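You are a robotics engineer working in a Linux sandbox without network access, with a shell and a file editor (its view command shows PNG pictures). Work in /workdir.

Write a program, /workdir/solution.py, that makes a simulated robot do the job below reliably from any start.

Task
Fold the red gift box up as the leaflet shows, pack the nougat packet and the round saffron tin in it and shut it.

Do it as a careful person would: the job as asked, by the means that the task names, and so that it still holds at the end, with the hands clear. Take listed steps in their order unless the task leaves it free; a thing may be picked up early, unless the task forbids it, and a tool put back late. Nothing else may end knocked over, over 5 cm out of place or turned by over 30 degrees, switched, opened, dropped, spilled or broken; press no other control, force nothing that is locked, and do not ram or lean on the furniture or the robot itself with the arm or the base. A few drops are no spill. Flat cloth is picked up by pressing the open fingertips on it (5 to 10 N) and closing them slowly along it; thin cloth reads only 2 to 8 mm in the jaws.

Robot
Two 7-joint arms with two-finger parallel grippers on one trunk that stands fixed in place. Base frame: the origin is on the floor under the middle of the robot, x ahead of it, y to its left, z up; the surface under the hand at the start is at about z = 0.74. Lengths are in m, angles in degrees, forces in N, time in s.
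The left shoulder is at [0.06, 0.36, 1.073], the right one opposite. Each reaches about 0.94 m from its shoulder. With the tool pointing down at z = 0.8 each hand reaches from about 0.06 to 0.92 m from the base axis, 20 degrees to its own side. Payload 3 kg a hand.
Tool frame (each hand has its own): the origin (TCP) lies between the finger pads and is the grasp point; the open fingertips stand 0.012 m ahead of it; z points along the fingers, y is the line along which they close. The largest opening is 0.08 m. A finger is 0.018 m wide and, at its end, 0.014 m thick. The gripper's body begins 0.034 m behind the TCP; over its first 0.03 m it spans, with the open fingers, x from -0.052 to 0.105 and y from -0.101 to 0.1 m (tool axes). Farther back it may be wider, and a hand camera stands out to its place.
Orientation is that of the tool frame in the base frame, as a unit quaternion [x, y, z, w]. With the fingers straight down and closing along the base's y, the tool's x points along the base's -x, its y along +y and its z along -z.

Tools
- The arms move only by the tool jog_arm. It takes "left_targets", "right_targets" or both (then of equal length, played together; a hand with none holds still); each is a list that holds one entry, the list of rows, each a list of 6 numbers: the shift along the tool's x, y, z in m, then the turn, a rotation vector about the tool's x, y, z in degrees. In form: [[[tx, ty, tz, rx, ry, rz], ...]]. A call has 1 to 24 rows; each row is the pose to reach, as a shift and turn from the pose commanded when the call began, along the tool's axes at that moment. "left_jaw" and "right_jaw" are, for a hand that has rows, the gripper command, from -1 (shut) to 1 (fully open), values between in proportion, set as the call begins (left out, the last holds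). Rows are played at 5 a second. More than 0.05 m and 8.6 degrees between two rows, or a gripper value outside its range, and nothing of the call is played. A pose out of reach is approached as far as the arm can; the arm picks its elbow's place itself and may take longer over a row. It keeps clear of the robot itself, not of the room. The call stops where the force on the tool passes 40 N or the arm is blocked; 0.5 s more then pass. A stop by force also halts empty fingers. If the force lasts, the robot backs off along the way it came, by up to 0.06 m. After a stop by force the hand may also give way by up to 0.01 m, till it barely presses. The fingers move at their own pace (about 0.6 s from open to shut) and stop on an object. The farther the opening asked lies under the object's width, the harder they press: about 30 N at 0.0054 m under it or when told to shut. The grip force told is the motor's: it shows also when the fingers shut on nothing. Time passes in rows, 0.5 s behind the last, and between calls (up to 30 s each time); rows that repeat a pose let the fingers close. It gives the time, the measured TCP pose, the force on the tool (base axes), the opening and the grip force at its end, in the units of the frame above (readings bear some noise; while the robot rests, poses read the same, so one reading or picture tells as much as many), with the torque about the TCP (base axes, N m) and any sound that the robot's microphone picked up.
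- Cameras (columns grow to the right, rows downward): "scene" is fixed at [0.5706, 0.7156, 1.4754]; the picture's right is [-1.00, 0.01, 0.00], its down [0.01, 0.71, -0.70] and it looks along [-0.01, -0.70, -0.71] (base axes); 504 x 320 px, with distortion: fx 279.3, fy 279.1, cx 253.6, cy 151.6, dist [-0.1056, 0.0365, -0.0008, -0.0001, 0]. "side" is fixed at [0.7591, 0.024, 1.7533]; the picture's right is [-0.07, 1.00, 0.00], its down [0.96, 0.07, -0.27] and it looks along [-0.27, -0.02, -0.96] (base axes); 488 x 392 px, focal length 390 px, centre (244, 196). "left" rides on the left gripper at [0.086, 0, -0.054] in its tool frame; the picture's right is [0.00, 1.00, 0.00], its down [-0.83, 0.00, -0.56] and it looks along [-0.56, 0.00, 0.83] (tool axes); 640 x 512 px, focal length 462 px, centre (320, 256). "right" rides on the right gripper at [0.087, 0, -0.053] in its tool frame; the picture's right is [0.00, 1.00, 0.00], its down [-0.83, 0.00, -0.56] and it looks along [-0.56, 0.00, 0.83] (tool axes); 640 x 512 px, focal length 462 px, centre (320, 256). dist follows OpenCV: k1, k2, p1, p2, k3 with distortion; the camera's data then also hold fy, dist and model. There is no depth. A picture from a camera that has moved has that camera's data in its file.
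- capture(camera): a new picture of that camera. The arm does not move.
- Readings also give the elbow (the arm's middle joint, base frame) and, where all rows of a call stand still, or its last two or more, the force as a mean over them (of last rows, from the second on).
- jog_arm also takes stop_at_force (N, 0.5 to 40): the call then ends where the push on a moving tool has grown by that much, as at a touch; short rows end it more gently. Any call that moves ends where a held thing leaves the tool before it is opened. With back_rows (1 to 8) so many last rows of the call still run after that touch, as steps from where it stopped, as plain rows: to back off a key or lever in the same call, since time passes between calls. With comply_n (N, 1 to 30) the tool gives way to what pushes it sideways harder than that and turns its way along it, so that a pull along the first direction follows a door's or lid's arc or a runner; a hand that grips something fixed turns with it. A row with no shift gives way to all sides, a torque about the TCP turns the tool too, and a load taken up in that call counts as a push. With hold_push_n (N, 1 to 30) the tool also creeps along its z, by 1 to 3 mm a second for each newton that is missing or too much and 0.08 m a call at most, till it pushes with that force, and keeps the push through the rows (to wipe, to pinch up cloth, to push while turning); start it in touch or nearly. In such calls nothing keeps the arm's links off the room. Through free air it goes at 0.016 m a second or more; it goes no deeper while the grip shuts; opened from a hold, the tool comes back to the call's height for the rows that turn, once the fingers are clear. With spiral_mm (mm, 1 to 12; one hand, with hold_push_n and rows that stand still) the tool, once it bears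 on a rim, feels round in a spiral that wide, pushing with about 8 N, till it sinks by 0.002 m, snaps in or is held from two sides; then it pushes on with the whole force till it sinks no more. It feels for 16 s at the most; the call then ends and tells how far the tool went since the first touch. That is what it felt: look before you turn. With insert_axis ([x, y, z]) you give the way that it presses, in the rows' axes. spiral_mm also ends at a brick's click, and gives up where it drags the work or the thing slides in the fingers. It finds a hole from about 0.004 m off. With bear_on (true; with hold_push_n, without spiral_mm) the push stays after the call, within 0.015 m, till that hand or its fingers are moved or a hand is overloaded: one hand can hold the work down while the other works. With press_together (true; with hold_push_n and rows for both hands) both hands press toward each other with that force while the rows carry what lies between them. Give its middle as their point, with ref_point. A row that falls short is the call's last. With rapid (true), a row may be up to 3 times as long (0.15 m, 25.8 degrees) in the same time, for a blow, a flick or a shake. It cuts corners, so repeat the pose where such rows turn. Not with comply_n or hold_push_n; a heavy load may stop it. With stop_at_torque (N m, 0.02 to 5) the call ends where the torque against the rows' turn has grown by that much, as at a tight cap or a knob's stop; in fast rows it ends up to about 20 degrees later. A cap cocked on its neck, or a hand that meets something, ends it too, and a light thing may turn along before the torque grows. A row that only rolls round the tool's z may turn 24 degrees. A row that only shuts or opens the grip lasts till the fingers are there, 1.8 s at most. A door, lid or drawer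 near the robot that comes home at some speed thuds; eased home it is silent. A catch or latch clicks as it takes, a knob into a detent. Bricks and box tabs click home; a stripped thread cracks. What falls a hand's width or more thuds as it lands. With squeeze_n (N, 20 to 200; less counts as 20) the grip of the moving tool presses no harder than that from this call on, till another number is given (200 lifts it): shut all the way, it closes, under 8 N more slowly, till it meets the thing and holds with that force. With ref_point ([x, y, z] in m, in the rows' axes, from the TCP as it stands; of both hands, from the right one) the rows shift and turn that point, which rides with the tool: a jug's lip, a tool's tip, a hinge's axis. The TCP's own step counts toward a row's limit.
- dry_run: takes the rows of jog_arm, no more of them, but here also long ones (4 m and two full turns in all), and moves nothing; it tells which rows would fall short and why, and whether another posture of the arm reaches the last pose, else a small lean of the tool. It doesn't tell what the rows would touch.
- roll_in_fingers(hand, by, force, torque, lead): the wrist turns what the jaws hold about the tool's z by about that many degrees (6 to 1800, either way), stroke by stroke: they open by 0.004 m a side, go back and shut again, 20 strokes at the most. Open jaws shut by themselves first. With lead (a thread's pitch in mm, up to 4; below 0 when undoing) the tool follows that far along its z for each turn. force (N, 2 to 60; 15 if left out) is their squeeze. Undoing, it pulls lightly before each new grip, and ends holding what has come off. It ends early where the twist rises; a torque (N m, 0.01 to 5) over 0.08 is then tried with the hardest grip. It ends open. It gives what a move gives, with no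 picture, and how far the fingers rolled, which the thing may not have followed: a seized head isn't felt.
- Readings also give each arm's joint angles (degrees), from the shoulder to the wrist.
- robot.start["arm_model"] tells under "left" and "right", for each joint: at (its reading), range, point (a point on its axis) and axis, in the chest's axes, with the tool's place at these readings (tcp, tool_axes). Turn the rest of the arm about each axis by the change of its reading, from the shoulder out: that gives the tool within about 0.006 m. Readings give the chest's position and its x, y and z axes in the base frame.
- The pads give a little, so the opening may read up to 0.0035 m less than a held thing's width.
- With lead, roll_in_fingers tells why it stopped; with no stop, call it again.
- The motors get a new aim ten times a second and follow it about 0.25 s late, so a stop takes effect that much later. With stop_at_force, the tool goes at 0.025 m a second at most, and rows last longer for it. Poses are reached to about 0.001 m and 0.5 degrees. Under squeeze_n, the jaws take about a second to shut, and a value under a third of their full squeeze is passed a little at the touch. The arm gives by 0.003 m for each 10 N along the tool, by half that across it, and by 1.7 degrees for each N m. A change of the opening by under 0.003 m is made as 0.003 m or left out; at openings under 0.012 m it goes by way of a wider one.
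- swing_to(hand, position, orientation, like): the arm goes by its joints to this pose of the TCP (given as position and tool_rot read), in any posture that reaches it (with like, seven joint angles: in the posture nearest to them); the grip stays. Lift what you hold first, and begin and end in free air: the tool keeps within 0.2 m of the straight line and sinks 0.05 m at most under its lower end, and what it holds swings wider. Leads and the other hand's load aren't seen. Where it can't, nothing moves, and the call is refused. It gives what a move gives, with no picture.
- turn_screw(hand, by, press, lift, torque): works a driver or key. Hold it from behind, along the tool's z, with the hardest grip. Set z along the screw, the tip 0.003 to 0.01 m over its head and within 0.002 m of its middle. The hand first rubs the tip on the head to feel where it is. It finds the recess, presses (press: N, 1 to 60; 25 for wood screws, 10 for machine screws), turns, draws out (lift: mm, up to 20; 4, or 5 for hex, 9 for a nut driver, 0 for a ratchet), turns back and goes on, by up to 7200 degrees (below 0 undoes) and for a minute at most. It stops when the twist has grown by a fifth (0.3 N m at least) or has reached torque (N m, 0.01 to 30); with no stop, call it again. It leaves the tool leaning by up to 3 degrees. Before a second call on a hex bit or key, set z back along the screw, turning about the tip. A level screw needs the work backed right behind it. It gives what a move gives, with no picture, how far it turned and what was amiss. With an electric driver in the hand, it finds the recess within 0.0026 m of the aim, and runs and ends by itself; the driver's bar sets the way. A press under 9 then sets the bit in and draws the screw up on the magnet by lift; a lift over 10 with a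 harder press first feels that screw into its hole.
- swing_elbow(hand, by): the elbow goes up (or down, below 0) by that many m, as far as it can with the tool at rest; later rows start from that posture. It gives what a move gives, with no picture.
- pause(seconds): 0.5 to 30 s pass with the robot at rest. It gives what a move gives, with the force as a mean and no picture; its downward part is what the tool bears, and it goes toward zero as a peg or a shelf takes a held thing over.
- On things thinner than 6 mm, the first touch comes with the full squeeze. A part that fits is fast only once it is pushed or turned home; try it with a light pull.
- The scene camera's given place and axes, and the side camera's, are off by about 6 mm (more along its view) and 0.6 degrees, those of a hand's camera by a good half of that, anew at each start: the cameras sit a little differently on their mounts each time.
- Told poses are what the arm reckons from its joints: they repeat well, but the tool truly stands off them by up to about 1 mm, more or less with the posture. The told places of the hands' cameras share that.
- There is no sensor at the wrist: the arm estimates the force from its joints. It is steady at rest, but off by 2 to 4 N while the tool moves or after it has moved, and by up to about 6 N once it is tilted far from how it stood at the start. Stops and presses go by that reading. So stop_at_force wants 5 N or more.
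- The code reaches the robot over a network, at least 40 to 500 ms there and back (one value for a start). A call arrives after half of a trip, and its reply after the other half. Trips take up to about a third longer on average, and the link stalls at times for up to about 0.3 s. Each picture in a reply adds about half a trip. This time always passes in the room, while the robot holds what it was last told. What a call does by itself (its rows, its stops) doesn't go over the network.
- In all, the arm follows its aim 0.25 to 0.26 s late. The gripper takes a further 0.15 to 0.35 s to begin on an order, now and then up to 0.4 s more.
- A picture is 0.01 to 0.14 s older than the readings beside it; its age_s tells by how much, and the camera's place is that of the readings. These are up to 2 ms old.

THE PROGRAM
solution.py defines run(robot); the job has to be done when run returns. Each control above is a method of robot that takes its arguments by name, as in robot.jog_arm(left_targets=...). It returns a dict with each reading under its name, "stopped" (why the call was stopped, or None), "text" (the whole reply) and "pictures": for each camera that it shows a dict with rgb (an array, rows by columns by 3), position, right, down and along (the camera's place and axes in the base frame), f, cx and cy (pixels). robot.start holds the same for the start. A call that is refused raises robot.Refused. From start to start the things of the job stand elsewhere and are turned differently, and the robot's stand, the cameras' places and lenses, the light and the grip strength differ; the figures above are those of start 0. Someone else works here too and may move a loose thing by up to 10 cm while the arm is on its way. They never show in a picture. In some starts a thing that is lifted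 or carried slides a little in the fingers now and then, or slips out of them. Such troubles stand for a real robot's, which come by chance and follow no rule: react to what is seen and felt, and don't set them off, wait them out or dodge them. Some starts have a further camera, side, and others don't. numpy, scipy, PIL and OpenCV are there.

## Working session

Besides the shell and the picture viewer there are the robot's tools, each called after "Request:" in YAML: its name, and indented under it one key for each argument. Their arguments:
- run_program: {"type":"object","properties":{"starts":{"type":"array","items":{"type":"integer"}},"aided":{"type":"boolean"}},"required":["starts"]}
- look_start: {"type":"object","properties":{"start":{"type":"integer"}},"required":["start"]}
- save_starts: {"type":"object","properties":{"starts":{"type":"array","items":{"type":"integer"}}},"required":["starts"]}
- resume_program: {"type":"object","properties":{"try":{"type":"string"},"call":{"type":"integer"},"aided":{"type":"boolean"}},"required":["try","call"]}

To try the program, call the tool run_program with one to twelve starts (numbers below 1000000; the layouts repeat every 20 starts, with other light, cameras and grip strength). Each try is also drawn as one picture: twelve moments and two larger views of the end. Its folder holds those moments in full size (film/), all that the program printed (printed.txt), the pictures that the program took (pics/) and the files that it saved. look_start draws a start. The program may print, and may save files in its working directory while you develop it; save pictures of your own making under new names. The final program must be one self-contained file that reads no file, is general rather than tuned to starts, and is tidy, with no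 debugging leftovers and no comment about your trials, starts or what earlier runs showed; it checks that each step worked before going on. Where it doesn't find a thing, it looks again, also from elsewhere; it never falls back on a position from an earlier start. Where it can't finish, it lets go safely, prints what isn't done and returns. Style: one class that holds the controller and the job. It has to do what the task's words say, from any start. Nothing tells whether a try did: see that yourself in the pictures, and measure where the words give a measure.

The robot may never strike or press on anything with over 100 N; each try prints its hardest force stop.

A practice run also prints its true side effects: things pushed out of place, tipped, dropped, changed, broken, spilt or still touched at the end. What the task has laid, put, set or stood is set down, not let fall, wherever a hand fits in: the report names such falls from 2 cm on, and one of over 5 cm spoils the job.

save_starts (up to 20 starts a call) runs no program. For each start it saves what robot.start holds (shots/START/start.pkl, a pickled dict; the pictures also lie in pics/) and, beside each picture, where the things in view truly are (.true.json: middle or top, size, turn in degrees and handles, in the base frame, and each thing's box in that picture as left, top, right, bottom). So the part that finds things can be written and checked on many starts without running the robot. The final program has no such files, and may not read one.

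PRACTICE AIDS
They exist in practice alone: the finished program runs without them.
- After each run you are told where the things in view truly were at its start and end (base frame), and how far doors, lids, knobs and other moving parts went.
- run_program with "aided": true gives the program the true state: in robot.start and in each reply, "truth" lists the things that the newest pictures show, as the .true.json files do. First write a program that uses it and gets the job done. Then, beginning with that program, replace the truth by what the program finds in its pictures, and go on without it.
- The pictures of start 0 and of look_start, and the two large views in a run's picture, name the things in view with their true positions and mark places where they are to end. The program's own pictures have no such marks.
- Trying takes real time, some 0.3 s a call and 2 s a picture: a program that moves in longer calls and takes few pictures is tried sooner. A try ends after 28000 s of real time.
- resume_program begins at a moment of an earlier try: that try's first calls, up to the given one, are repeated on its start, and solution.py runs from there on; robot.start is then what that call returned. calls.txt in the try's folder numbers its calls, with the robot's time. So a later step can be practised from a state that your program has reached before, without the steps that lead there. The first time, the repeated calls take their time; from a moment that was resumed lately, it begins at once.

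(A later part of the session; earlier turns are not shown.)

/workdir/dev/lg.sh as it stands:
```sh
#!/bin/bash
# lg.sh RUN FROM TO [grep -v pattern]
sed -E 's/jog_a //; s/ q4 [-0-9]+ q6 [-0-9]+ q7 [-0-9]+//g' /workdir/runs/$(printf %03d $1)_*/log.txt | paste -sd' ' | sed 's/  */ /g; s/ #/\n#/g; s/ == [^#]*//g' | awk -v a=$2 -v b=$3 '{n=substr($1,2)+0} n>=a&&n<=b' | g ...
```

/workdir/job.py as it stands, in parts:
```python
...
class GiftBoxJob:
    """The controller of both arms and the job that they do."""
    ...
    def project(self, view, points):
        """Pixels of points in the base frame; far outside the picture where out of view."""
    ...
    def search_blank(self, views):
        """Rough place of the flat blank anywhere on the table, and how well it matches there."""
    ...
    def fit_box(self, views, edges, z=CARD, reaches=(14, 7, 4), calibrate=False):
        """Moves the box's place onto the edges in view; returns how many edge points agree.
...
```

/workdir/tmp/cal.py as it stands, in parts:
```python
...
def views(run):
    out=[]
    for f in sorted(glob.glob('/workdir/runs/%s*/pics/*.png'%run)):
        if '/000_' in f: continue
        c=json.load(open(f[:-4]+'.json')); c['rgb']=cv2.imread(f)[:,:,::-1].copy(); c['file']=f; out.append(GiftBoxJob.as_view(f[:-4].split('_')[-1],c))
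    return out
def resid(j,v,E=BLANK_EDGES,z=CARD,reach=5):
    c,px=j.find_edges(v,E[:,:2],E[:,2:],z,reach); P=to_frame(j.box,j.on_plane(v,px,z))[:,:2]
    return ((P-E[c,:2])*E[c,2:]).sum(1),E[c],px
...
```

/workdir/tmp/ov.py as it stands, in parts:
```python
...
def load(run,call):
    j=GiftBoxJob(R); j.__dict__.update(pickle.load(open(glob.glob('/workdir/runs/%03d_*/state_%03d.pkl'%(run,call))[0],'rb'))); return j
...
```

View /workdir/tmp/a.png

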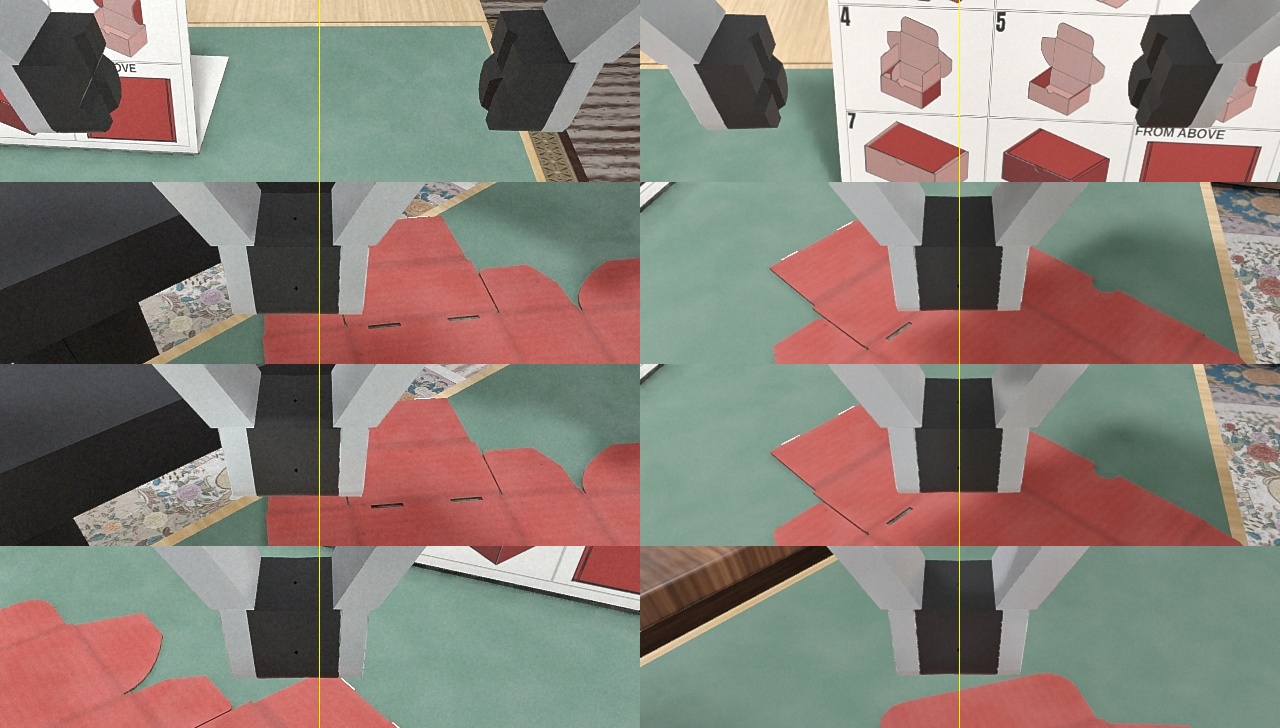

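```bash
cd /workdir && sed -n 1,66p runs/077_start4/log.txt | grep -E "captu|fit" | cut -c1-80 | paste -sd' ' | sed 's/captu//g; s/  */ /g' | cut -c1-1500; cat > tmp/c3.py <<'E'
import sys; sys.path.insert(0,'/workdir')
from tmp.ov import *
V={v['file'].split('/')[-1][:-4]:v for v in views('077')}
A=[V[k] for k in('008_left','009_right','012_left','013_right','017_left','018_right')]
B=[V[k] for k in('044_left','045_right','049_left','050_right','054_left','055_right')]
for name,S,box in(('A',A,(469,129,-33)),('B',B,(464.7,228.1,-33.1))):
    j=GiftBoxJob(R); j.box=box
    n=j.fit_box(S,BLANK_EDGES,calibrate=True,reaches=(10,7,5,4)); print(name,n,np.array(j.box),{k:np.r_[e[:3],e[3:]*10] for k,e in j.mount_error.items()})
    for tag,(b,me) in dict(fit=(j.box,j.mount_error),nominal=(box,{})).items():
        j.box,j.mount_error=b,me
        for v in S:
            r,E,px=resid(j,v,reach=8); M=np.c_[E[:,2:],np.ones(len(r))]; k=np.linalg.lstsq(M,r,rcond=None)[0]
            print('  ',tag,v['file'][-13:],len(r),'rms %.2f'%np.sqrt((r**2).mean()),'shift,bias',k,'left %.2f'%(r-M@k).std())
E
python tmp/c3.py
```

```text
#2 locate_blank:393 left #3 locate_blank:393 right #4 locate_blank:393 scene fit 105 [472.5 131.3 -32.8] [-2 -4 -0] #7 survey_blank:470 left #8 survey_blank:470 right #11 survey_blank:470 left #12 survey_blank:470 right #15 survey_blank:470 left #16 survey_blank:470 right fit 575 [469.2 131.2 -33. ] [+1 -2 +0] l [ 0.2 0.7 1.1 0.9 -4.6 4.7] r [ #19 drag_blank:452 left #20 drag_blank:452 right fit 119 [469.5 133.8 -32.9] [+2 -4 -0] #23 drag_blank:452 left #24 drag_blank:452 right fit 35 [462.3 135.7 -35. ] [+9 -2 +2] #32 locate_blank:393 left #33 locate_blank:393 right #34 locate_blank:393 scene fit 74 [469. 228.1 -31.6] [-4 -3 -1] #37 survey_blank:470 left #38 survey_blank:470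 right #41 survey_blank:470 left #42 survey_blank:470 right #45 survey_blank:470 left #46 survey_blank:470 right fit 524 [464.1 227.3 -33.7] [-0 +1 +1] l [-3.7 -0.1 0.9 -1.4 -2.6 6.4] r [
A 542 [469.1 129.1 -33.3] {'left': array([-2.9,  0.1,  0.6, -0.4, -3. ,  7. ]), 'right': array([-4.9,  4.5,  7.5, -1.3, -0.3,  5. ])}
   fit /008_left.png 117 rms 1.59 shift,bias [-2.5  0.1  0.4] left 0.65
   fit 009_right.png 90 rms 1.83 shift,bias [-1.3 -2.  -0.1] left 0.61
   fit /012_left.png 127 rms 0.77 shift,bias [-0.9  0.   0.2] left 0.51
   fit 013_right.png 166 rms 0.77 shift,bias [ 0.8  0.3 -0. ] left 0.55
   fit /017_left.png 97 rms 1.18 shift,bias [0.6 1.3 0. ] left 0.43
   fit 018_right.png 105 rms 2.43 shift,bias [ 4.  -0.7 -0.3] left 0.53
   nominal /008_left.png 111 rms 2.82 shift,bias [0.3 3.2 0.5] left 1.05
   nominal 009_right.png 26 rms 3.29 shift,bias [ 3.3 -5.4  2.2] left 0.73
   nominal /012_left.png 122 rms 3.76 shift,bias [-1.5  4.1  0.4] left 1.02
   nominal 013_right.png 83 rms 3.20 shift,bias [-1.7 -5.6  1.1] left 0.97
   nominal /017_left.png 99 rms 2.85 shift,bias [-2.4  2.7  0.2] left 0.75
   nominal 018_right.png 96 rms 3.30 shift,bias [-4.4 -2.7  0.5] left 0.82
B 574 [464.3 230.3 -33.4] {'left': array([ 0.2,  0.8,  1.2,  0.9, -4.1,  3.8]), 'right': array([-2.1,  8.3,  7.4,  0.9, -3. ,  3.6])}
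   fit /044_left.png 113 rms 0.48 shift,bias [-0.3  0.1  0.2] left 0.43
   fit 045_right.png 89 rms 4.32 shift,bias [-3.2 -4.4  0.5] left 0.56
   fit /049_left.png 128 rms 0.36 shift,bias [-0.1 -0.  -0. ] left 0.35
   fit 050_right.png 162 rms 0.47 shift,bias [ 0.  -0.   0.1] left 0.46
   fit /054_left.png 96 rms 0.39 shift,bias [ 0.1  0.2 -0. ] left 0.35
   fit 055_right.png 78 rms 2.51 shift,bias [ 5.7 -0.4 -0.4] left 0.63
   nominal /044_left.png 115 rms 2.61 shift,bias [-0.   3.   0.6] left 0.63
   nominal 045_right.png 26 rms 3.22 shift,bias [ 3.1 -5.2  1.5] left 0.66
   nominal /049_left.png 129 rms 3.08 shift,bias [-1.6  3.3  0.4] left 0.53
   nominal 050_right.png 49 rms 2.03 shift,bias [-2.1 -6.4  1. ] left 0.52
   nominal /054_left.png 99 rms 2.33 shift,bias [-2.2  2.1  0.3] left 0.42
   nominal 055_right.png 91 rms 4.28 shift,bias [-5.  -4.2  0.7] left 0.60
```

```bash
cd /workdir && ls -d runs/07[5-7]* && cat > tmp/c4.py <<'E'
import sys; sys.path.insert(0,'/workdir')
from tmp.ov import *
def tips(S):
    free=np.any([v['card']|v['mat'] for v in S],axis=0); m=(~free)[330:500,200:440].astype(np.uint8)
    m=cv2.morphologyEx(m,cv2.MORPH_OPEN,np.ones((7,7))); n,l=cv2.connectedComponents(m); m=l==l[110,120]
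    top=np.array([np.argmax(m[:,c]) for c in range(90,150)]); r=int(np.median(top)); cols=np.where(m[r+6])[0]
    return 200+(cols.min()+cols.max()+1)/2,330+r,cols.max()-cols.min()+1
for run,boxes in (('075',None),('076',None),('077',None)):
    V=[v for v in views(run)]; L=open(glob.glob('runs/%s*/log.txt'%run)[0]).read().split('\n')
    caps=[l for l in L if ' captu ' in l]; V=V[:len(caps)]
    groups=[];g=[]
    for l in L:
        if ' captu ' in l and 'survey' in l: g.append(V[caps.index(l)])
        if l.startswith('   fit') and len(g)==6: groups.append((g,[float(x) for x in l.split('[')[1].split(']')[0].split()])); g=[]
    for g,box in groups:
        for cam in('left','right'):
            S=[v for v in g if v['camera']==cam]; j=GiftBoxJob(R); j.box=box
            n=j.fit_box(S,BLANK_EDGES,calibrate=True,reaches=(14,10,7,4)); e=j.mount_error[cam]
            v=dict(S[0],position=np.array([86.5,0,-53.2]),axes=np.array([[0,1,0],[-.826,0,-.563],[-.563,0,.826]]).T)
            p=j.project(v,np.array([(10,-14,12),(10,14,12.)]))
            print(run,cam,n,np.array(j.box),np.r_[e[:3],e[3:]*10],'pred',np.r_[p.mean(0),p[1,0]-p[0,0]],'seen',tips(S))
E
python tmp/c4.py
```

```text
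runs/075_start16
runs/075_start2
runs/076_start4
runs/077_start4
076 left 356 [470.9 131.4 -32.4] [-0.2  0.8  1.2  1.1 -1.3 -0.6] pred [322.  380.7 135.2] seen (np.float64(321.5), 385, np.int64(125))
076 right 371 [467.9 125.7 -32.7] [-4.3  2.8  4.9 -0.2  1.3  1.3] pred [340.6 374.9 140.5] seen (np.float64(345.0), 422, np.int64(146))
076 left 355 [470.4 143.  -32.2] [-0.   1.1  1.4  1.  -1.2 -0.6] pred [320.9 379.8 135.4] seen (np.float64(321.5), 385, np.int64(125))
076 right 371 [467.2 137.1 -32.4] [-4.2  3.2  4.7  0.3  1.2  1.2] pred [340.2 372.9 140.2] seen (np.float64(320.0), 330, np.int64(240))
076 left 352 [467.8 165.2 -33.5] [-0.5  1.   1.4  1.1 -1.3 -0.5] pred [323.2 380.  135.5] seen (np.float64(321.5), 385, np.int64(125))
076 right 371 [465.1 159.4 -33.7] [-4.4  2.9  4.7  0.   1.2  1.1] pred [341.4 374.2 140.2] seen (np.float64(320.0), 330, np.int64(240))
076 left 347 [468.1 174.6 -33.2] [-0.4  0.8  1.2  1.  -1.1 -0.5] pred [322.7 380.8 135.2] seen (np.float64(321.0), 385, np.int64(126))
076 right 371 [465.2 168.8 -33.4] [-4.2  3.   4.7 -0.2  1.4  1.2] pred [340.2 373.4 140.1] seen (np.float64(320.0), 330, np.int64(240))
076 left 348 [466.5 185.3 -33.5] [-0.4  0.7  1.2  0.9 -0.9 -0.4] pred [322.7 381.3 135.1] seen (np.float64(321.5), 385, np.int64(125))
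076 right 370 [463.9 179.4 -33.8] [-4.3  3.   4.8 -0.2  1.3  1.3] pred [340.7 373.7 140.3] seen (np.float64(320.0), 330, np.int64(240))
076 left 350 [466.6 189.6 -33.6] [-0.3  1.   1.1  0.7 -1.  -0.5] pred [322.3 379.4 134.9] seen (np.float64(321.0), 385, np.int64(126))
076 right 367 [464.  183.4 -33.8] [-4.2  3.1  4.7  0.   1.1  1.1] pred [340.4 373.1 140.2] seen (np.float64(320.0), 330, np.int64(240))
076 left 350 [466.5 192.4 -33.9] [-0.2  0.8  1.4  1.3 -1.2 -0.6] pred [321.8 381.2 135.5] seen (np.float64(321.0), 385, np.int64(126))
076 right 366 [463.8 186.3 -34.1] [-4.3  2.9  4.4 -0.   1.2  1.3] pred [340.8 373.5 139.8] seen (np.float64(342.5), 381, np.int64(133))
076 left 346 [465.8 196.3 -33.9] [-0.3  0.8  1.5  0.9 -1.1 -0.5] pred [322.4 381.3 135.6] seen (np.float64(321.5), 385, np.int64(125))
076 right 367 [462.9 190.5 -34.1] [-4.1  3.2  4.6  0.1  1.1  1.1] pred [339.9 372.6 140. ] seen (np.float64(342.5), 381, np.int64(133))
076 left 347 [466.  198.7 -33.8] [-0.1  0.9  1.4  1.  -1.1 -0.6] pred [321.2 380.3 135.5] seen (np.float64(321.5), 385, np.int64(125))
076 right 365 [462.8 192.7 -34.1] [-4.2  2.9  4.5 -0.2  1.4  1.3] pred [340.3 373.4 139.9] seen (np.float64(343.0), 381, np.int64(132))
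077 left 353 [470.7 131.4 -32.4] [-0.2  0.7  1.2  1.  -1.4 -0.7] pred [321.9 381.2 135.2] seen (np.float64(321.5), 385, np.int64(125))
077 right 367 [468.1 125.7 -32.7] [-4.5  2.8  5.  -0.1  1.4  1.4] pred [341.8 375.1 140.6] seen (np.float64(342.5), 381, np.int64(133))
077 left 350 [465.6 230.4 -32.9] [-0.3  0.8  1.3  1.  -1.3 -0.6] pred [322.2 380.9 135.3] seen (np.float64(321.5), 385, np.int64(127))
077 right 365 [462.9 224.5 -33.1] [-4.4  3.   4.6  0.   1.3  1.2] pred [341.  373.3 140.1] seen (np.float64(342.5), 381, np.int64(133))
```

```bash
cd /workdir && cat > tmp/c5.py <<'E'
import sys; sys.path.insert(0,'/workdir')
from tmp.ov import *
for run in ('075_start16','075_start2'):
    V=[v for v in views(run) if v['camera']!='scene' and abs(v['position'][2]-233)<3]
    print(open('runs/%s/printed.txt'%run).read()[-300:])
    for k in (0,len(V)-6):
        g=V[k:k+6]; j0=GiftBoxJob(R); m,box=j0.search_blank(g)
        for cam in('left','right'):
            S=[v for v in g if v['camera']==cam]; j=GiftBoxJob(R); j.box=box
            n=j.fit_box(S,BLANK_EDGES,calibrate=True,reaches=(14,10,7,4)); e=j.mount_error[cam]
            print(run,cam,n,np.array(j.box),np.r_[e[:3],e[3:]*10])
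E
python tmp/c5.py; python - <<'E'
import json
for s in (16,2):
    t=json.load(open('/workdir/shots/%d/pics/000_scene.true.json'%s)); t=t if isinstance(t,list) else t.get('things',t)
    print(s,[(x['centre'],x['yaw']) for x in t if x['name']=='red gift box'])
E
```

```text
== 58 t82 fetch_blank [-1 +0 +0] 

16 [([0.565, 0.16, 0.741], -143.0)]
2 [([0.48, 0.201, 0.741], 26.0)]Traceback (most recent call last):
  File "/workdir/tmp/c5.py", line 7, in <module>
    g=V[k:k+6]; j0=GiftBoxJob(R); m,box=j0.search_blank(g)
                                        ~~~~~~~~~~~~~~~^^^
  File "/workdir/job.py", line 311, in search_blank
    score = cv2.matchTemplate(evidence, shape, cv2.TM_CCORR) / np.abs(shape).sum()
            ~~~~~~~~~~~~~~~~~^^^^^^^^^^^^^^^^^^^^^^^^^^^^^^^
cv2.error: OpenCV(4.12.0) :-1: error: (-5:Bad argument) in function 'matchTemplate'
> Overload resolution failed:
>  - image is not a numpy array, neither a scalar
>  - Expected Ptr<cv::UMat> for argument 'image'
```

```bash
cd /workdir && python - <<'E'
import sys; sys.path.insert(0,'/workdir')
from tmp.ov import *
for run in ('075_start16','075_start2'):
    V=views(run); print(' '.join('%s%d'%(v['camera'][0],v['position'][2]) for v in V))
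    for k in [i for i in range(len(V)-5) if V[i-1]['camera']=='scene' and all(v['camera']!='scene' for v in V[i:i+6])]:
        g=V[k:k+6]; j0=GiftBoxJob(R); m,box=j0.search_blank(g)
        for cam in('left','right'):
            S=[v for v in g if v['camera']==cam]; j=GiftBoxJob(R); j.box=box
            n=j.fit_box(S,BLANK_EDGES,calibrate=True,reaches=(14,10,7,4)); e=j.mount_error[cam]
            print(run,k,cam,n,np.array(j.box),np.r_[e[:3],e[3:]*10])
E
```

```text
l358 r290 s684 l204 r205 l105 r104 l224 r225 s684 l205 r204 l104 r105 l225 r225 s684 l205 r205 l105 r104 l225 r224 s684 l214 r214 l214 r214 l214 r215
075_start16 3 left 86 [ 564.3  159.5 -143. ] [-0.  -0.7  2.   1.6  7.5  1.2]
075_start16 3 right 176 [ 559.1  156.1 -143.2] [-0.3  0.1  4.2  1.5 -4.3 -0.7]
075_start16 10 left 46 [506.  178.7  24. ] [-0.  -1.6  3.   1.   0.4  0.2]
075_start16 10 right 23 [492.7 181.4  21.8] [-0.  -0.2  0.4  0.6  0.   0. ]
075_start16 17 left 142 [457.3 270.4 -50.2] [ 0.3 -2.9  0.9  6.2  0.9  0.6]
075_start16 17 right 137 [462.2 249.  -50.1] [ 2.8 -4.1  1.1  0.  -0.9 -1.1]
075_start16 24 left 291 [459.2 241.  -35.1] [1.7 0.7 7.2 1.7 2.6 0.6]
075_start16 24 right 312 [461.  237.4 -35.5] [-2.3  2.5  7.4 -1.  -5.6 -0.6]
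l361 r367 s641 l205 r204 l104 r104 l225 r225 s641 l204 r204 l105 r104 l225 r224 s641 l215 r214 l215 r214 l215 r214
075_start2 3 left 37 [485.  277.5 119.9] [-8.3  3.8 -1.3 -0.2 -0.4 -0.4]
075_start2 3 right 15 [497.4 279.2 126.8] [ 0.2  0.2 -0.3 -0.1  0.  -0.2]
075_start2 10 left 144 [468.5 221.9  -3.3] [ 0.1  0.5 -0.9  3.4  0.4  0.2]
075_start2 10 right 131 [477.3 219.7  -3.3] [-0.2  0.1 -4.6  1.9  1.3  1.3]
075_start2 17 left 326 [456.9 239.6 -35.1] [-0.9  0.4  1.1  2.6 -0.1  0.1]
075_start2 17 right 364 [459.5 236.6 -35. ] [ 3.7  1.6 -1.8  0.3  0.1 -0.2]
```

```bash
cd /workdir && dev/lg.sh 86 316 350 'captu.*left$|pause' | sed -E 's/(F|B|lid|.Fe|.Be)=[-0-9]+ ?//g; s/Lo=90 Lt=9. Li=8.//; s/(fold_side_wall|lift_edge):([0-9]+)/\2/' | cut -c1-110
```

```text
#316 592 r p[215 -19 43] F[7 1 3] w0
#317 592 r p[215 -19 43] F[7 1 3] w0
#318 592 r p[215 -19 43] F[7 1 3] w0
#319 593 r p[230 -20 39] F[1 1 0] w0 [-5 -1 +0]  Ri=4
#320 593 r p[232 -19 15] F[1 0 -1] w0
#321 593 r p[231 -19 12] F[1 1 0] w0
#322 595 r p[226 -20 11] F[1 1 -1] w0
#323 595 r p[224 -19 12] F[3 1 0] w0
#324 597 r p[224 -19 16] F[4 1 0] w0 [-5 -1 +0]  Ri=6
#325 597 r p[223 -19 21] F[3 1 1] w0 [-5 -1 +0]  Rt=4 Ri=7
#326 597 r p[221 -19 28] F[4 0 0] w0 [-5 -1 +0]  Rt=7 Ri=10
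#327 597 r p[219 -19 34] F[4 0 1] w0 [-5 -1 +0]  Rt=10 Ri=14
#328 597 r p[215 -19 40] F[4 0 0] w0 [-5 -1 +0]  Rt=13 Ri=17
#329 597 r p[211 -19 47] F[4 1 1] w0 [-5 -1 +0]  Rt=15 Ri=22
#330 597 r p[204 -19 55] F[6 2 4] w0 [-5 -1 +0]  Rt=14 Ri=33
#331 597 r p[195 -20 59] F[1 1 1] w0 [-5 -1 +0]  Rt=12 Ri=46
#332 597 r p[186 -20 63] F[3 1 1] w0 [-5 -1 +0]  Rt=12 Ri=56
#333 597 r p[175 -20 66] F[2 0 1] w0 [-5 -1 +0]  Rt=12 Ri=66
#335 captu bare:372 right
#336 772 r p[139 -3 101] F[1 0 0] w0 [-6 -0 +0]  Ro=33 Rt=9 Ri=61
#337 772 r p[132 -3 108] F[2 1 0] w14 [-5 -0 +0]  Ro=41 Rt=9 Ri=61
#338 772 r p[120 -3 112] F[1 1 0] w28 [-5 -0 +0]  Ro=52 Rt=9 Ri=62
#339 772 r p[104 -3 110] F[1 0 1] w42 [-5 -0 +0]  Ro=63 Rt=10 Ri=65
#340 772 r p[77 -4 79] F[0 0 2] w52 [-6 -0 +0]  Ro=77 Rt=11 Ri=90
#341 776 r p[62 -4 69] F[0 1 1] w52 [-6 -0 +0]  Ro=89 Rt=10 Ri=93
#342 776 r p[65 -3 51] F[0 0 0] w44 [-6 -0 +0]  Ro=88 Rt=11 Ri=118
#343 776 r p[71 -4 39] F[0 1 1] w33 [-5 -0 +0]  Ro=90 Rt=10 Ri=137
#344 776 r p[75 -3 34] F[-2 -1 0] w23 [-4 -1 +0]  Ro=90 Rt=21 Ri=139
#345 776 r p[79 -4 32] F[-3 -1 0] w16 [-3 -1 -1]  Ro=90 Rt=36 Ri=134
#346 778 r p[83 -4 32] F[-9 -1 -1] w9 [-2 -1 -1]  Ro=90 Rt=51 Ri=129
#347 782 r p[82 -2 30] F[0 -5 15] w6 [-2 -1 +0]  Ro=90 Rt=56 Ri=124
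#348 782 r p[81 -2 28] F[5 -8 29] w7 >> heard: click, click [-3 -1 +0]  Ro=90 Rt=90 Ri=90
#349 784 r p[84 -4 115] F[1 0 -1] w24 [-4 -1 +0]  Ro=90 Rt=89 Ri=90
#350 swing swing:228 r p[171 -41 152] F[2 0 0] w24 [-4 -1 +0]  Ro=90 Rt=89 Ri=90
```

```bash
cd /workdir; ls; wc -l src/*.py dev/*.py; cat src/a_head.py src/b_move.py
```

```text
__pycache__
dev
job.py
pics
runs
shots
solution.py
src
start0
tmp
  134 src/a_head.py
  119 src/b_move.py
  121 src/c_see.py
  110 src/d_fetch.py
   70 src/e_hold.py
  192 src/f_walls.py
   57 src/g_sides.py
    2 dev/build.py
   46 dev/fake.py
    4 dev/geom.py
   72 dev/h.py
   41 dev/kin.py
  145 dev/lib.py
  255 dev/ops.py
   18 dev/show.py
   17 dev/vis.py
 1403 total
"""Folds the red gift box, packs the nougat packet and the saffron tin in it and shuts it.

Lengths are in mm, angles in degrees, heights above the table. The box frame has its origin under
the middle of the box's base, x toward the right side wall and y toward the lid. A side of the box
and the hand that works there share one name, LEFT or RIGHT, which is also the sign of its x.
A place is (x, y, yaw) in the base frame, a pose is (position, rotation matrix) in the base frame.
"""
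import re

import cv2
import numpy as np
from scipy.ndimage import map_coordinates
from scipy.optimize import least_squares
from scipy.spatial.transform import Rotation

LEFT, RIGHT = -1, 1
NAME = {LEFT: "left", RIGHT: "right"}
TABLE = np.array([0.0, 0.0, 0.74])
DOWN = (0, 0, -1)
SHOULDER = {LEFT: (60, 360), RIGHT: (60, -360)}

TIP = 12            # fingertips ahead of the TCP
THICK = 14          # a fingertip along the closing line
HALF_FINGER = 10.5  # half a fingertip across it

# Places where both arms reach the box well, and a posture for each arm to start folding from.
FOR_LONG_WALLS = (460, 240, -35)
FOR_EARS = (555, 275, -85)
FOR_RIGHT_WALL = (500, 315, -78)
FOR_PACKING = (490, 180, -90)
POSTURE = {LEFT: (93, -63, -85, 136, -65, 76, 90), RIGHT: (28, 25, 20, 110, -15, 46, -85)}
FAR_LIMIT = 715     # the leaflet stands beyond this x
RIGHT_LIMIT = 70    # the gift board lies to the right of this y

# The flat blank: right half of its outline, anticlockwise from the front wall's notch.
CARD = 2
HALF_OUTLINE = ((0, -105), (11, -116), (83, -116), (109, -113), (133, -99), (133, -57), (147, -56),
                (147, -53), (210.5, -50.5), (210.5, 50.5), (147, 53), (147, 56), (133, 57),
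                (133, 99), (109, 113), (83, 114.5), (79, 118), (90, 121.5), (102, 129), (113, 140),
                (130, 164), (130, 201), (77, 220), (72.5, 227), (72.5, 260), (66, 274), (52, 280.5))
OUTLINE = np.array(HALF_OUTLINE + tuple((-x, y) for x, y in HALF_OUTLINE[:0:-1]))
# Pairs of inner corners of the blank, as spots for the left and the right fingertips.
CAGES = (((-144, 71), (144, -71)), ((-83.5, 238), (144, -72)), ((-144, -71), (144, 71)),
         ((-144, -72), (83.5, 238)), ((-124, 127), (124, 127)))
CAGES += tuple(cage[::-1] for cage in CAGES)


class Trouble(Exception):
    """A step did not go as it should."""


class Slipped(Trouble):
    """What was carried has left the fingers."""


def cos_sin(angle):
    return np.cos(np.radians(angle)), np.sin(np.radians(angle))


def turned(axis, angle):
    return Rotation.from_rotvec(np.multiply(axis, angle), degrees=True).as_matrix()


def about_x(angle):
    return turned((1, 0, 0), angle)


def about_y(angle):
    return turned((0, 1, 0), angle)


def about_z(angle):
    return turned((0, 0, 1), angle)


def wrapped(angle):
    return (angle + 180) % 360 - 180


def fingers_down(camera, lean=0, roll=0):
    """Hand with its camera toward an azimuth, its body leaning toward the camera's side."""
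    return about_z(camera) @ np.diag([1.0, -1, -1]) @ about_y(-lean) @ about_x(roll)


def mirrored(side, camera, lean=0):
    """fingers_down as given for the right side, or its mirror image on the left."""
    return fingers_down(camera if side == RIGHT else 180 - camera, lean)


def to_base(place, points):
    return np.asarray(points, float) @ about_z(place[2]).T + (place[0], place[1], 0)


def to_frame(place, points):
    return (np.asarray(points, float) - (place[0], place[1], 0)) @ about_z(place[2])


def at_height(points, z):
    points = np.asarray(points, float)
    return np.concatenate([points, np.full(points.shape[:-1] + (1,), float(z))], axis=-1)


def grid(xs, ys, z, count=7):
    x, y = np.meshgrid(np.linspace(*xs, count), np.linspace(*ys, count))
    return at_height(np.c_[x.ravel(), y.ravel()], z)


def edge_samples(polygon):
    """Rows (x, y, normal x, normal y) along the sides of an anticlockwise polygon."""
    samples = []
    for a, b in zip(polygon, np.roll(polygon, -1, axis=0)):
        length = np.linalg.norm(b - a)
        along = (b - a) / length
        samples += [(*(a + s * along), along[1], -along[0]) for s in np.arange(7, length - 6, 4)]
    return np.array(samples)


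# Edges that stand out against the mat: of the blank but for its white tabs, of its side panels
# alone, and of the foot of the finished box.
BLANK_EDGES = np.array([e for e in edge_samples(OUTLINE) if abs(e[0]) < 210 or abs(e[1]) < 16])
PANEL_EDGES = BLANK_EDGES[np.abs(BLANK_EDGES[:, 0]) > 150]
FOOT_EDGES = edge_samples(np.array([(-87, -57), (87, -57), (87, 57), (-87, 57)]))


class GiftBoxJob:
    """The controller of both arms and the job that they do."""

    def __init__(self, robot):
        self.robot = robot
        self.reading = robot.start
        self.aim = {hand: self.measured(hand) for hand in NAME}
        self.mount_error = {}
        self.box = None

    # ---- Moving ----

    def measured(self, hand):
        position = (np.array(self.reading[NAME[hand] + "_position"]) - TABLE) * 1000
        return position, Rotation.from_quat(self.reading[NAME[hand] + "_tool_rot"]).as_matrix()

    def force(self, hand):
        """Force on a hand along the box's axes."""
        return np.array(self.reading[NAME[hand] + "_force"]) @ about_z(self.box[2])

    def opening(self, hand):
        return self.reading[NAME[hand] + "_grip_width"] * 1000

    def pose(self, point, rotation, tool_point=(0, 0, TIP), frame=None):
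        """Pose that puts a point of the tool at a point of the box frame, or of another frame."""
        frame = self.box if frame is None else frame
        position = np.array(point, float) - rotation @ np.array(tool_point, float)
        return to_base(frame, position), about_z(frame[2]) @ rotation

    def touching(self, point, rotation, toward):
        """Pose that puts the edge of the shut fingertips that leads along toward at a point."""
        lead = np.clip(6 * rotation.T @ toward, -1, 1)
        return self.pose(point, rotation, (HALF_FINGER * lead[0], THICK * lead[1], TIP))

    def shifted(self, hand, shift):
        """The hand's present aim, shifted along the box's axes."""
        position, rotation = self.aim[hand]
        return position + about_z(self.box[2]) @ shift, rotation

    def rows_through(self, ways, step, turn):
        """Cuts each hand's way into as many rows as the longest needs."""
        rows = {hand: [] for hand in ways}
        starts = {hand: self.aim[hand] for hand in ways}
        for goals in zip(*ways.values()):
            goals = dict(zip(ways, goals))
            shifts = {h: goals[h][0] - starts[h][0] for h in ways}
            spins = {h: Rotation.from_matrix(starts[h][1].T @ goals[h][1]).as_rotvec(degrees=True)
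                     for h in ways}
            size = max(max(np.linalg.norm(shifts[h]) / step, np.linalg.norm(spins[h]) / turn)
                       for h in ways)
            count = max(1, int(np.ceil(size - 1e-6)))
            for share in np.arange(1, count + 1) / count:
                for h in ways:
                    rows[h].append((starts[h][0] + share * shifts[h],
                                    starts[h][1] @ turned(spins[h], share)))
            starts = goals
        return rows

    def move(self, ways, step=40, turn=8, jaw=None, carrying=False, **options):
        """Takes hands through their poses; step and turn are the most that one row may cover."""
        rows = self.rows_through(ways, step, turn)
        while any(rows.values()):
            call = dict(options)
            for hand, poses in rows.items():
                position, rotation = self.aim[hand]
                call[NAME[hand] + "_targets"] = [[
                    ((p - position) @ rotation / 1000).tolist()
                    + Rotation.from_matrix(rotation.T @ r).as_rotvec(degrees=True).tolist()
                    for p, r in poses[:24]]]
                if jaw is not None:
                    call[NAME[hand] + "_jaw"] = float(np.clip(jaw / 40 - 1, -1, 1))
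            self.reading = self.robot.jog_arm(**call)
            stop = self.reading["stopped"]
            if not stop:
                self.aim.update({hand: poses[:24][-1] for hand, poses in rows.items()})
                rows = {hand: poses[24:] for hand, poses in rows.items()}
                if "out of reach" in self.reading["text"]:
                    raise Trouble("a pose is out of reach")
                continue
            meant, self.aim = self.aim, {hand: self.measured(hand) for hand in NAME}
            if "left the tool" not in stop:
                raise Trouble(stop)
            if carrying:
                raise Slipped(stop)
            # Card that slides between the jaws ends a call too: go on from the row after.
            for idle in NAME.keys() - rows.keys():
                self.go(idle, meant[idle], step=1.5)
            row = re.search(r"row (\d+)", stop)
            played = int(row.group(1)) if row else 1
            rest = {hand: poses[played:] for hand, poses in rows.items()}
            rows = self.rows_through(rest, step, turn)

    def go(self, hand, *poses, **options):
        self.move({hand: poses}, **options)

    def set_jaw(self, hand, jaw, rows=3, **options):
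        self.go(hand, *[self.aim[hand]] * rows, jaw=jaw, **options)

    def wait(self, seconds):
        self.reading = self.robot.pause(seconds=seconds)

    def swing(self, hand, pose, posture=None):
        """Goes to a pose by the joints, which also makes it the pose that later rows start from."""
        self.reading = self.robot.swing_to(
            hand=NAME[hand], position=(pose[0] / 1000 + TABLE).tolist(),
            orientation=Rotation.from_matrix(pose[1]).as_quat().tolist(),
            like=list(posture or self.reading[NAME[hand] + "_joint angles"]))
        self.aim[hand] = pose
        if self.reading["stopped"]:
            self.aim = {h: self.measured(h) for h in NAME}
            raise Trouble(self.reading["stopped"])

    def set_elbow(self, hand):
        """Brings the elbow to the height at which the wrist has room for the folds."""
        rise = (1.21 if hand == LEFT else 1.25) - self.reading[NAME[hand] + "_elbow"][2]
        if abs(rise) > 0.015:
            self.reading = self.robot.swing_elbow(hand=NAME[hand], by=float(rise))

    def press(self, hand, pose_at, newtons):
        """Lowers a hand from just above a surface till it bears on it with about that force."""
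        free, depth = self.force(hand)[2], 4
        for _ in range(5):
            self.go(hand, pose_at(-depth), step=1.5)
            missing = newtons - (self.force(hand)[2] - free)
            if missing < 2.5:
                return
            depth += min(6, missing / 2.3)
        raise Trouble("nothing to press on")
```

```bash
cd /workdir; cat src/c_see.py src/d_fetch.py
```

```text
    # ---- Seeing ----

    @staticmethod
    def as_view(camera, picture):
        """A picture with its camera's data, and where it shows red card and green mat."""
        rgb = cv2.GaussianBlur(picture["rgb"].astype(np.float32), (0, 0), 0.8) + 8
        red, green, blue = np.log(rgb).transpose(2, 0, 1)
        mat = (red - green < -0.03) & (green - (red + blue) / 2 > 0.07)
        return dict(picture, camera=camera, smooth=rgb, card=red - green > 0.42, mat=mat,
                    position=(np.array(picture["position"]) - TABLE) * 1000,
                    axes=np.array([picture["right"], picture["down"], picture["along"]]).T)

    def look(self, *cameras):
        """Views of the given hands or fixed cameras, taken once the arms have come to rest."""
        self.wait(0.7)
        names = [NAME.get(camera, camera) for camera in cameras]
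        return [self.as_view(name, self.robot.capture(camera=name)["pictures"][name]) for name in names]

    def optics(self, view, errors=None):
        """The camera's place and axes, put right by what is known of its mount's error."""
        error = (self.mount_error if errors is None else errors).get(view["camera"], np.zeros(6))
        return view["position"] + view["axes"] @ error[:3], view["axes"] @ turned(error[3:], 1)

    def project(self, view, points):
        """Pixels of points in the base frame; far outside the picture where out of view."""
        position, axes = self.optics(view)
        x, y, depth = np.moveaxis((points - position) @ axes, -1, 0)
        x, y = x / np.maximum(depth, 1e-3), y / np.maximum(depth, 1e-3)
        r2 = np.minimum(x * x + y * y, 2)
        k1, k2 = view.get("dist", (0, 0))[:2]
        scale = 1 + k1 * r2 + k2 * r2 * r2
        return np.stack([view["cx"] + view["f"] * x * scale,
                         view["cy"] + view.get("fy", view["f"]) * y * scale], axis=-1)

    def on_plane(self, view, pixels, z, errors=None):
        """Points at height z that a hand's camera shows at these pixels."""
        position, axes = self.optics(view, errors)
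        rays = at_height((pixels - (view["cx"], view["cy"])) / view["f"], 1) @ axes.T
        return position + rays * (z - position[2]) / rays[..., 2:]

    def sample(self, view, image, points, outside=0.0):
        column, row = np.moveaxis(self.project(view, points) - 0.5, -1, 0)
        return map_coordinates(image.astype(np.float32), [row, column], order=1, cval=outside)

    def search_blank(self, views):
        """Rough place of the flat blank anywhere on the table, and how well it matches there."""
        cell, reach = 5, 320
        xs, ys = np.arange(0, 1100, cell), np.arange(-600, 900, cell)
        table = at_height(np.stack(np.meshgrid(xs, ys), axis=-1), CARD)
        evidence = np.clip(sum(self.sample(v, v["card"] * 1.0 - v["mat"], table) for v in views),
                           -1, 1)
        best = (-np.inf, None)
        for yaw in range(-180, 180, 3):
            shape = np.zeros((2 * reach // cell + 1,) * 2, np.float32)
            corners = (to_base((reach, reach, yaw), at_height(OUTLINE, 0))[:, :2] / cell).round()
            cv2.polylines(shape, [corners.astype(np.int32)], True, -1, 9)
            cv2.fillPoly(shape, [corners.astype(np.int32)], 1)
            score = cv2.matchTemplate(evidence, shape, cv2.TM_CCORR) / np.abs(shape).sum()
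            row, column = np.unravel_index(score.argmax(), score.shape)
            if score.max() > best[0]:
                best = (score.max(), (xs[column] + reach, ys[row] + reach, yaw))
        return best

    def find_edges(self, view, points, normals, z, reach):
        """Pixels where card gives way to mat, within reach of the expected edge points."""
        offsets = np.linspace(-reach, reach, 33)
        lines = to_base(self.box, at_height(points[:, None] + normals[:, None] * offsets[:, None], z))
        card, mat = (self.sample(view, view[kind], lines) for kind in ("card", "mat"))
        pixels = np.linalg.norm(np.diff(self.project(view, lines[:, [0, -1]]), axis=1)[:, 0], axis=1)
        unclear = (1 - card - mat).mean(axis=1)
        clear = (card[:, :3].min(axis=1) > 0.9) & (mat[:, -3:].min(axis=1) > 0.9) \
            & (unclear * pixels < 4 + pixels / reach)
        redness = self.sample(view, view["smooth"][..., 0] - view["smooth"][..., 1], lines[clear])
        inner, outer = redness[:, :3].mean(axis=1), redness[:, -3:].mean(axis=1)
        share = (redness > (inner + outer)[:, None] / 2).mean(axis=1)
        edges = points[clear] + normals[clear] * (2 * share[:, None] - 1) * reach
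        return clear, self.project(view, to_base(self.box, at_height(edges, z)))

    def fit_box(self, views, edges, z=CARD, reaches=(14, 7, 4), calibrate=False):
        """Moves the box's place onto the edges in view; returns how many edge points agree.

        With calibrate, the views of one camera from several sides also give its mount's error.
        """
        points, normals = edges[:, :2], edges[:, 2:]
        cameras = sorted({view["camera"] for view in views}) if calibrate else []
        spread = np.tile([3, 3, 3, 0.35, 0.35, 0.35], len(cameras))
        before = np.array(self.box, float)

        def errors_of(unknowns):
            return dict(self.mount_error, **dict(zip(cameras, unknowns[3:].reshape(-1, 6))))

        def misfit(unknowns, found):
            gaps = [((to_frame(unknowns[:3], self.on_plane(view, pixels, z, errors_of(unknowns)))
                      [:, :2] - points[clear]) * normals[clear]).sum(axis=1)
                    for view, (clear, pixels) in zip(views, found)]
            return np.concatenate([(unknowns[:3] - before) / 20, 3 * unknowns[3:] / spread] + gaps)

        unknowns = np.concatenate([before] + [self.mount_error.get(c, np.zeros(6)) for c in cameras])
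        for reach in reaches:
            found = [self.find_edges(view, points, normals, z, reach) for view in views]
            fit = least_squares(misfit, unknowns, args=(found,), loss="soft_l1", f_scale=1.0)
            unknowns = fit.x
            self.box, self.mount_error = tuple(unknowns[:3]), errors_of(unknowns)
        return int((np.abs(fit.fun[len(unknowns):]) < (1.5 if self.mount_error else 4)).sum())

    def refit(self, edges=PANEL_EDGES):
        """Corrects the box's place by what both hands see, where they see enough of it."""
        before = self.box
        if self.fit_box(self.look(LEFT, RIGHT), edges, reaches=(12, 6, 3)) < 15:
            self.box = before

    def shares(self, view, points):
        """Shares of points of the box frame at which a picture shows card, and mat."""
        points = to_base(self.box, points)
        return tuple(self.sample(view, view[kind], points).mean() for kind in ("card", "mat"))

    def bare(self, hand, points):
        """Whether a hand sees the mat, not card, at these points of the box frame."""
        card, mat = self.shares(*self.look(hand), points)
        return mat > 2 * card

    # ---- Bringing the flat blank to where both arms reach it ----

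    def hover(self, goals):
        """Takes upright hands to poses in free air, turning each the way its wrist allows."""
        def azimuth(rotation):
            return (np.degrees(np.arctan2(rotation[1, 0], rotation[0, 0])) - 45) % 360 + 45

        self.move({hand: [((self.aim[hand][0] + position) / 2,
                           fingers_down((azimuth(self.aim[hand][1]) + azimuth(rotation)) / 2)),
                          (position, rotation)]
                   for hand, (position, rotation) in goals.items()}, jaw=0)

    def locate_blank(self):
        """Finds the flat blank, looking again from above where the first pictures are not enough."""
        for ahead, apart in ((None, None), (480, 220), (400, 380), (600, 300)):
            if ahead:
                self.hover({hand: (np.array([ahead, 60 - hand * apart, 340.0]),
                                   fingers_down(180 + 45 * hand)) for hand in NAME})
            views = self.look(LEFT, RIGHT, "scene")
            match, self.box = self.search_blank(views)
            if match > 0.45 and self.fit_box(views[:2], BLANK_EDGES) > 40:
                return
        raise Trouble("the flat box is not to be seen")

    def route(self):
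        """Places that lead the blank to FOR_LONG_WALLS, clear of the leaflet and the board."""
        def excess(place):
            corners = to_base(place, at_height(OUTLINE, 0))
            return np.array([max(0, corners[:, 0].max() - FAR_LIMIT),
                             min(0, corners[:, 1].min() - RIGHT_LIMIT), 0])

        start = np.array(self.box)
        way = FOR_LONG_WALLS - start
        way[2] = wrapped(way[2])
        count = int(max(np.hypot(*way[:2]) / 8, abs(way[2]) / 3)) + 1
        places = []
        for share in np.linspace(0, 1, count + 1):
            place = start + share * way
            allowed = np.abs(excess(start)) * max(0, 1 - 1.5 * share)
            places.append(place - excess(place) + np.clip(excess(place), -allowed, allowed))
        return places

    @staticmethod
    def strain(cage, place):
        """By how many mm the fingertips at a cage would be outside the arms' easy reach."""
        left, right = to_base(place, at_height(cage, 0))[:, :2]
        slant = np.degrees(np.arctan2(abs(left[0] - right[0]), left[1] - right[1]))
        reach = np.linalg.norm(left - SHOULDER[LEFT]), np.linalg.norm(right - SHOULDER[RIGHT])
        return max(360 - min(reach), max(reach) - 770, 350 - min(left[0], right[0]), 3 * (slant - 50))

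    def plan_drag(self):
        """The cage that takes the blank farthest along its route, and that part of the route."""
        places = self.route()
        strains = np.array([[self.strain(cage, place) for place in places] for cage in CAGES])
        limit = max(0, strains.min(axis=0).max() + 10)
        lengths = np.cumprod(strains <= limit, axis=1).sum(axis=1)
        best = max(range(len(CAGES)), key=lambda i: (lengths[i], -strains[i, :lengths[i] or 1].max()))
        return CAGES[best], places[:lengths[best]]

    def drag_blank(self):
        """Sets a fingertip into two opposite corners of the blank and slides it between them."""
        cage, places = self.plan_drag()
        middle_yaw = places[len(places) // 2][2]
        turns = {hand: fingers_down(0 if abs(wrapped(middle_yaw - 235 - 25 * hand)) < 90 else 180)
                 for hand in NAME}

        def spots(*stations):
            ways = {hand: [] for hand in NAME}
            for hand, spot, other in zip(NAME, np.array(cage), np.array(cage[::-1])):
                for gap, z, frame in stations:
                    point = at_height(spot + gap * np.sign(spot - other), z)
                    ways[hand].append(self.pose(point, turns[hand], frame=frame))
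            return ways

        self.hover({hand: way[0] for hand, way in spots((8, 140, None)).items()})
        for height in (40, 10):
            planned = np.array(self.box)
            agreeing = self.fit_box(self.look(LEFT, RIGHT), BLANK_EDGES)
            if agreeing < 20 or np.abs(self.box - planned).max() > 8:
                self.move(spots((8, 140, planned)))
                return
            self.move(spots((8, height, None)))
        self.move(spots((8, -1, None)), step=1.5)
        self.move(spots((0, -1, None)), step=3)
        self.move(spots(*[(0, -1, place) for place in places[1:]]), step=4.5, turn=5)
        self.box = tuple(places[-1])
        self.move(spots((3, 4, None), (4, 160, None)))

    def survey_blank(self):
        """Looks at the blank from three sides with each hand, for its place and the cameras'."""
        x, y = np.clip(self.box[:2], (420, 0), (570, 300))
        views = []
        for swivel in (-60, 0, 60):
            self.hover({LEFT: (np.array([x + 10, y + 135, 180]), fingers_down(160 + swivel)),
                        RIGHT: (np.array([x + 10, y - 135, 180]), fingers_down(260 - swivel))})
            views += self.look(LEFT, RIGHT)
        return self.fit_box(views, BLANK_EDGES, calibrate=True) > 250

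    def fetch_blank(self):
        for _ in range(9):
            self.mount_error = {}
            self.locate_blank()
            if not self.survey_blank():
                continue
            off = np.subtract(self.box, FOR_LONG_WALLS)
            if np.hypot(*off[:2]) < 15 and abs(wrapped(off[2])) < 4:
                return
            self.drag_blank()
        raise Trouble("the flat box does not come to where both hands reach it")
```

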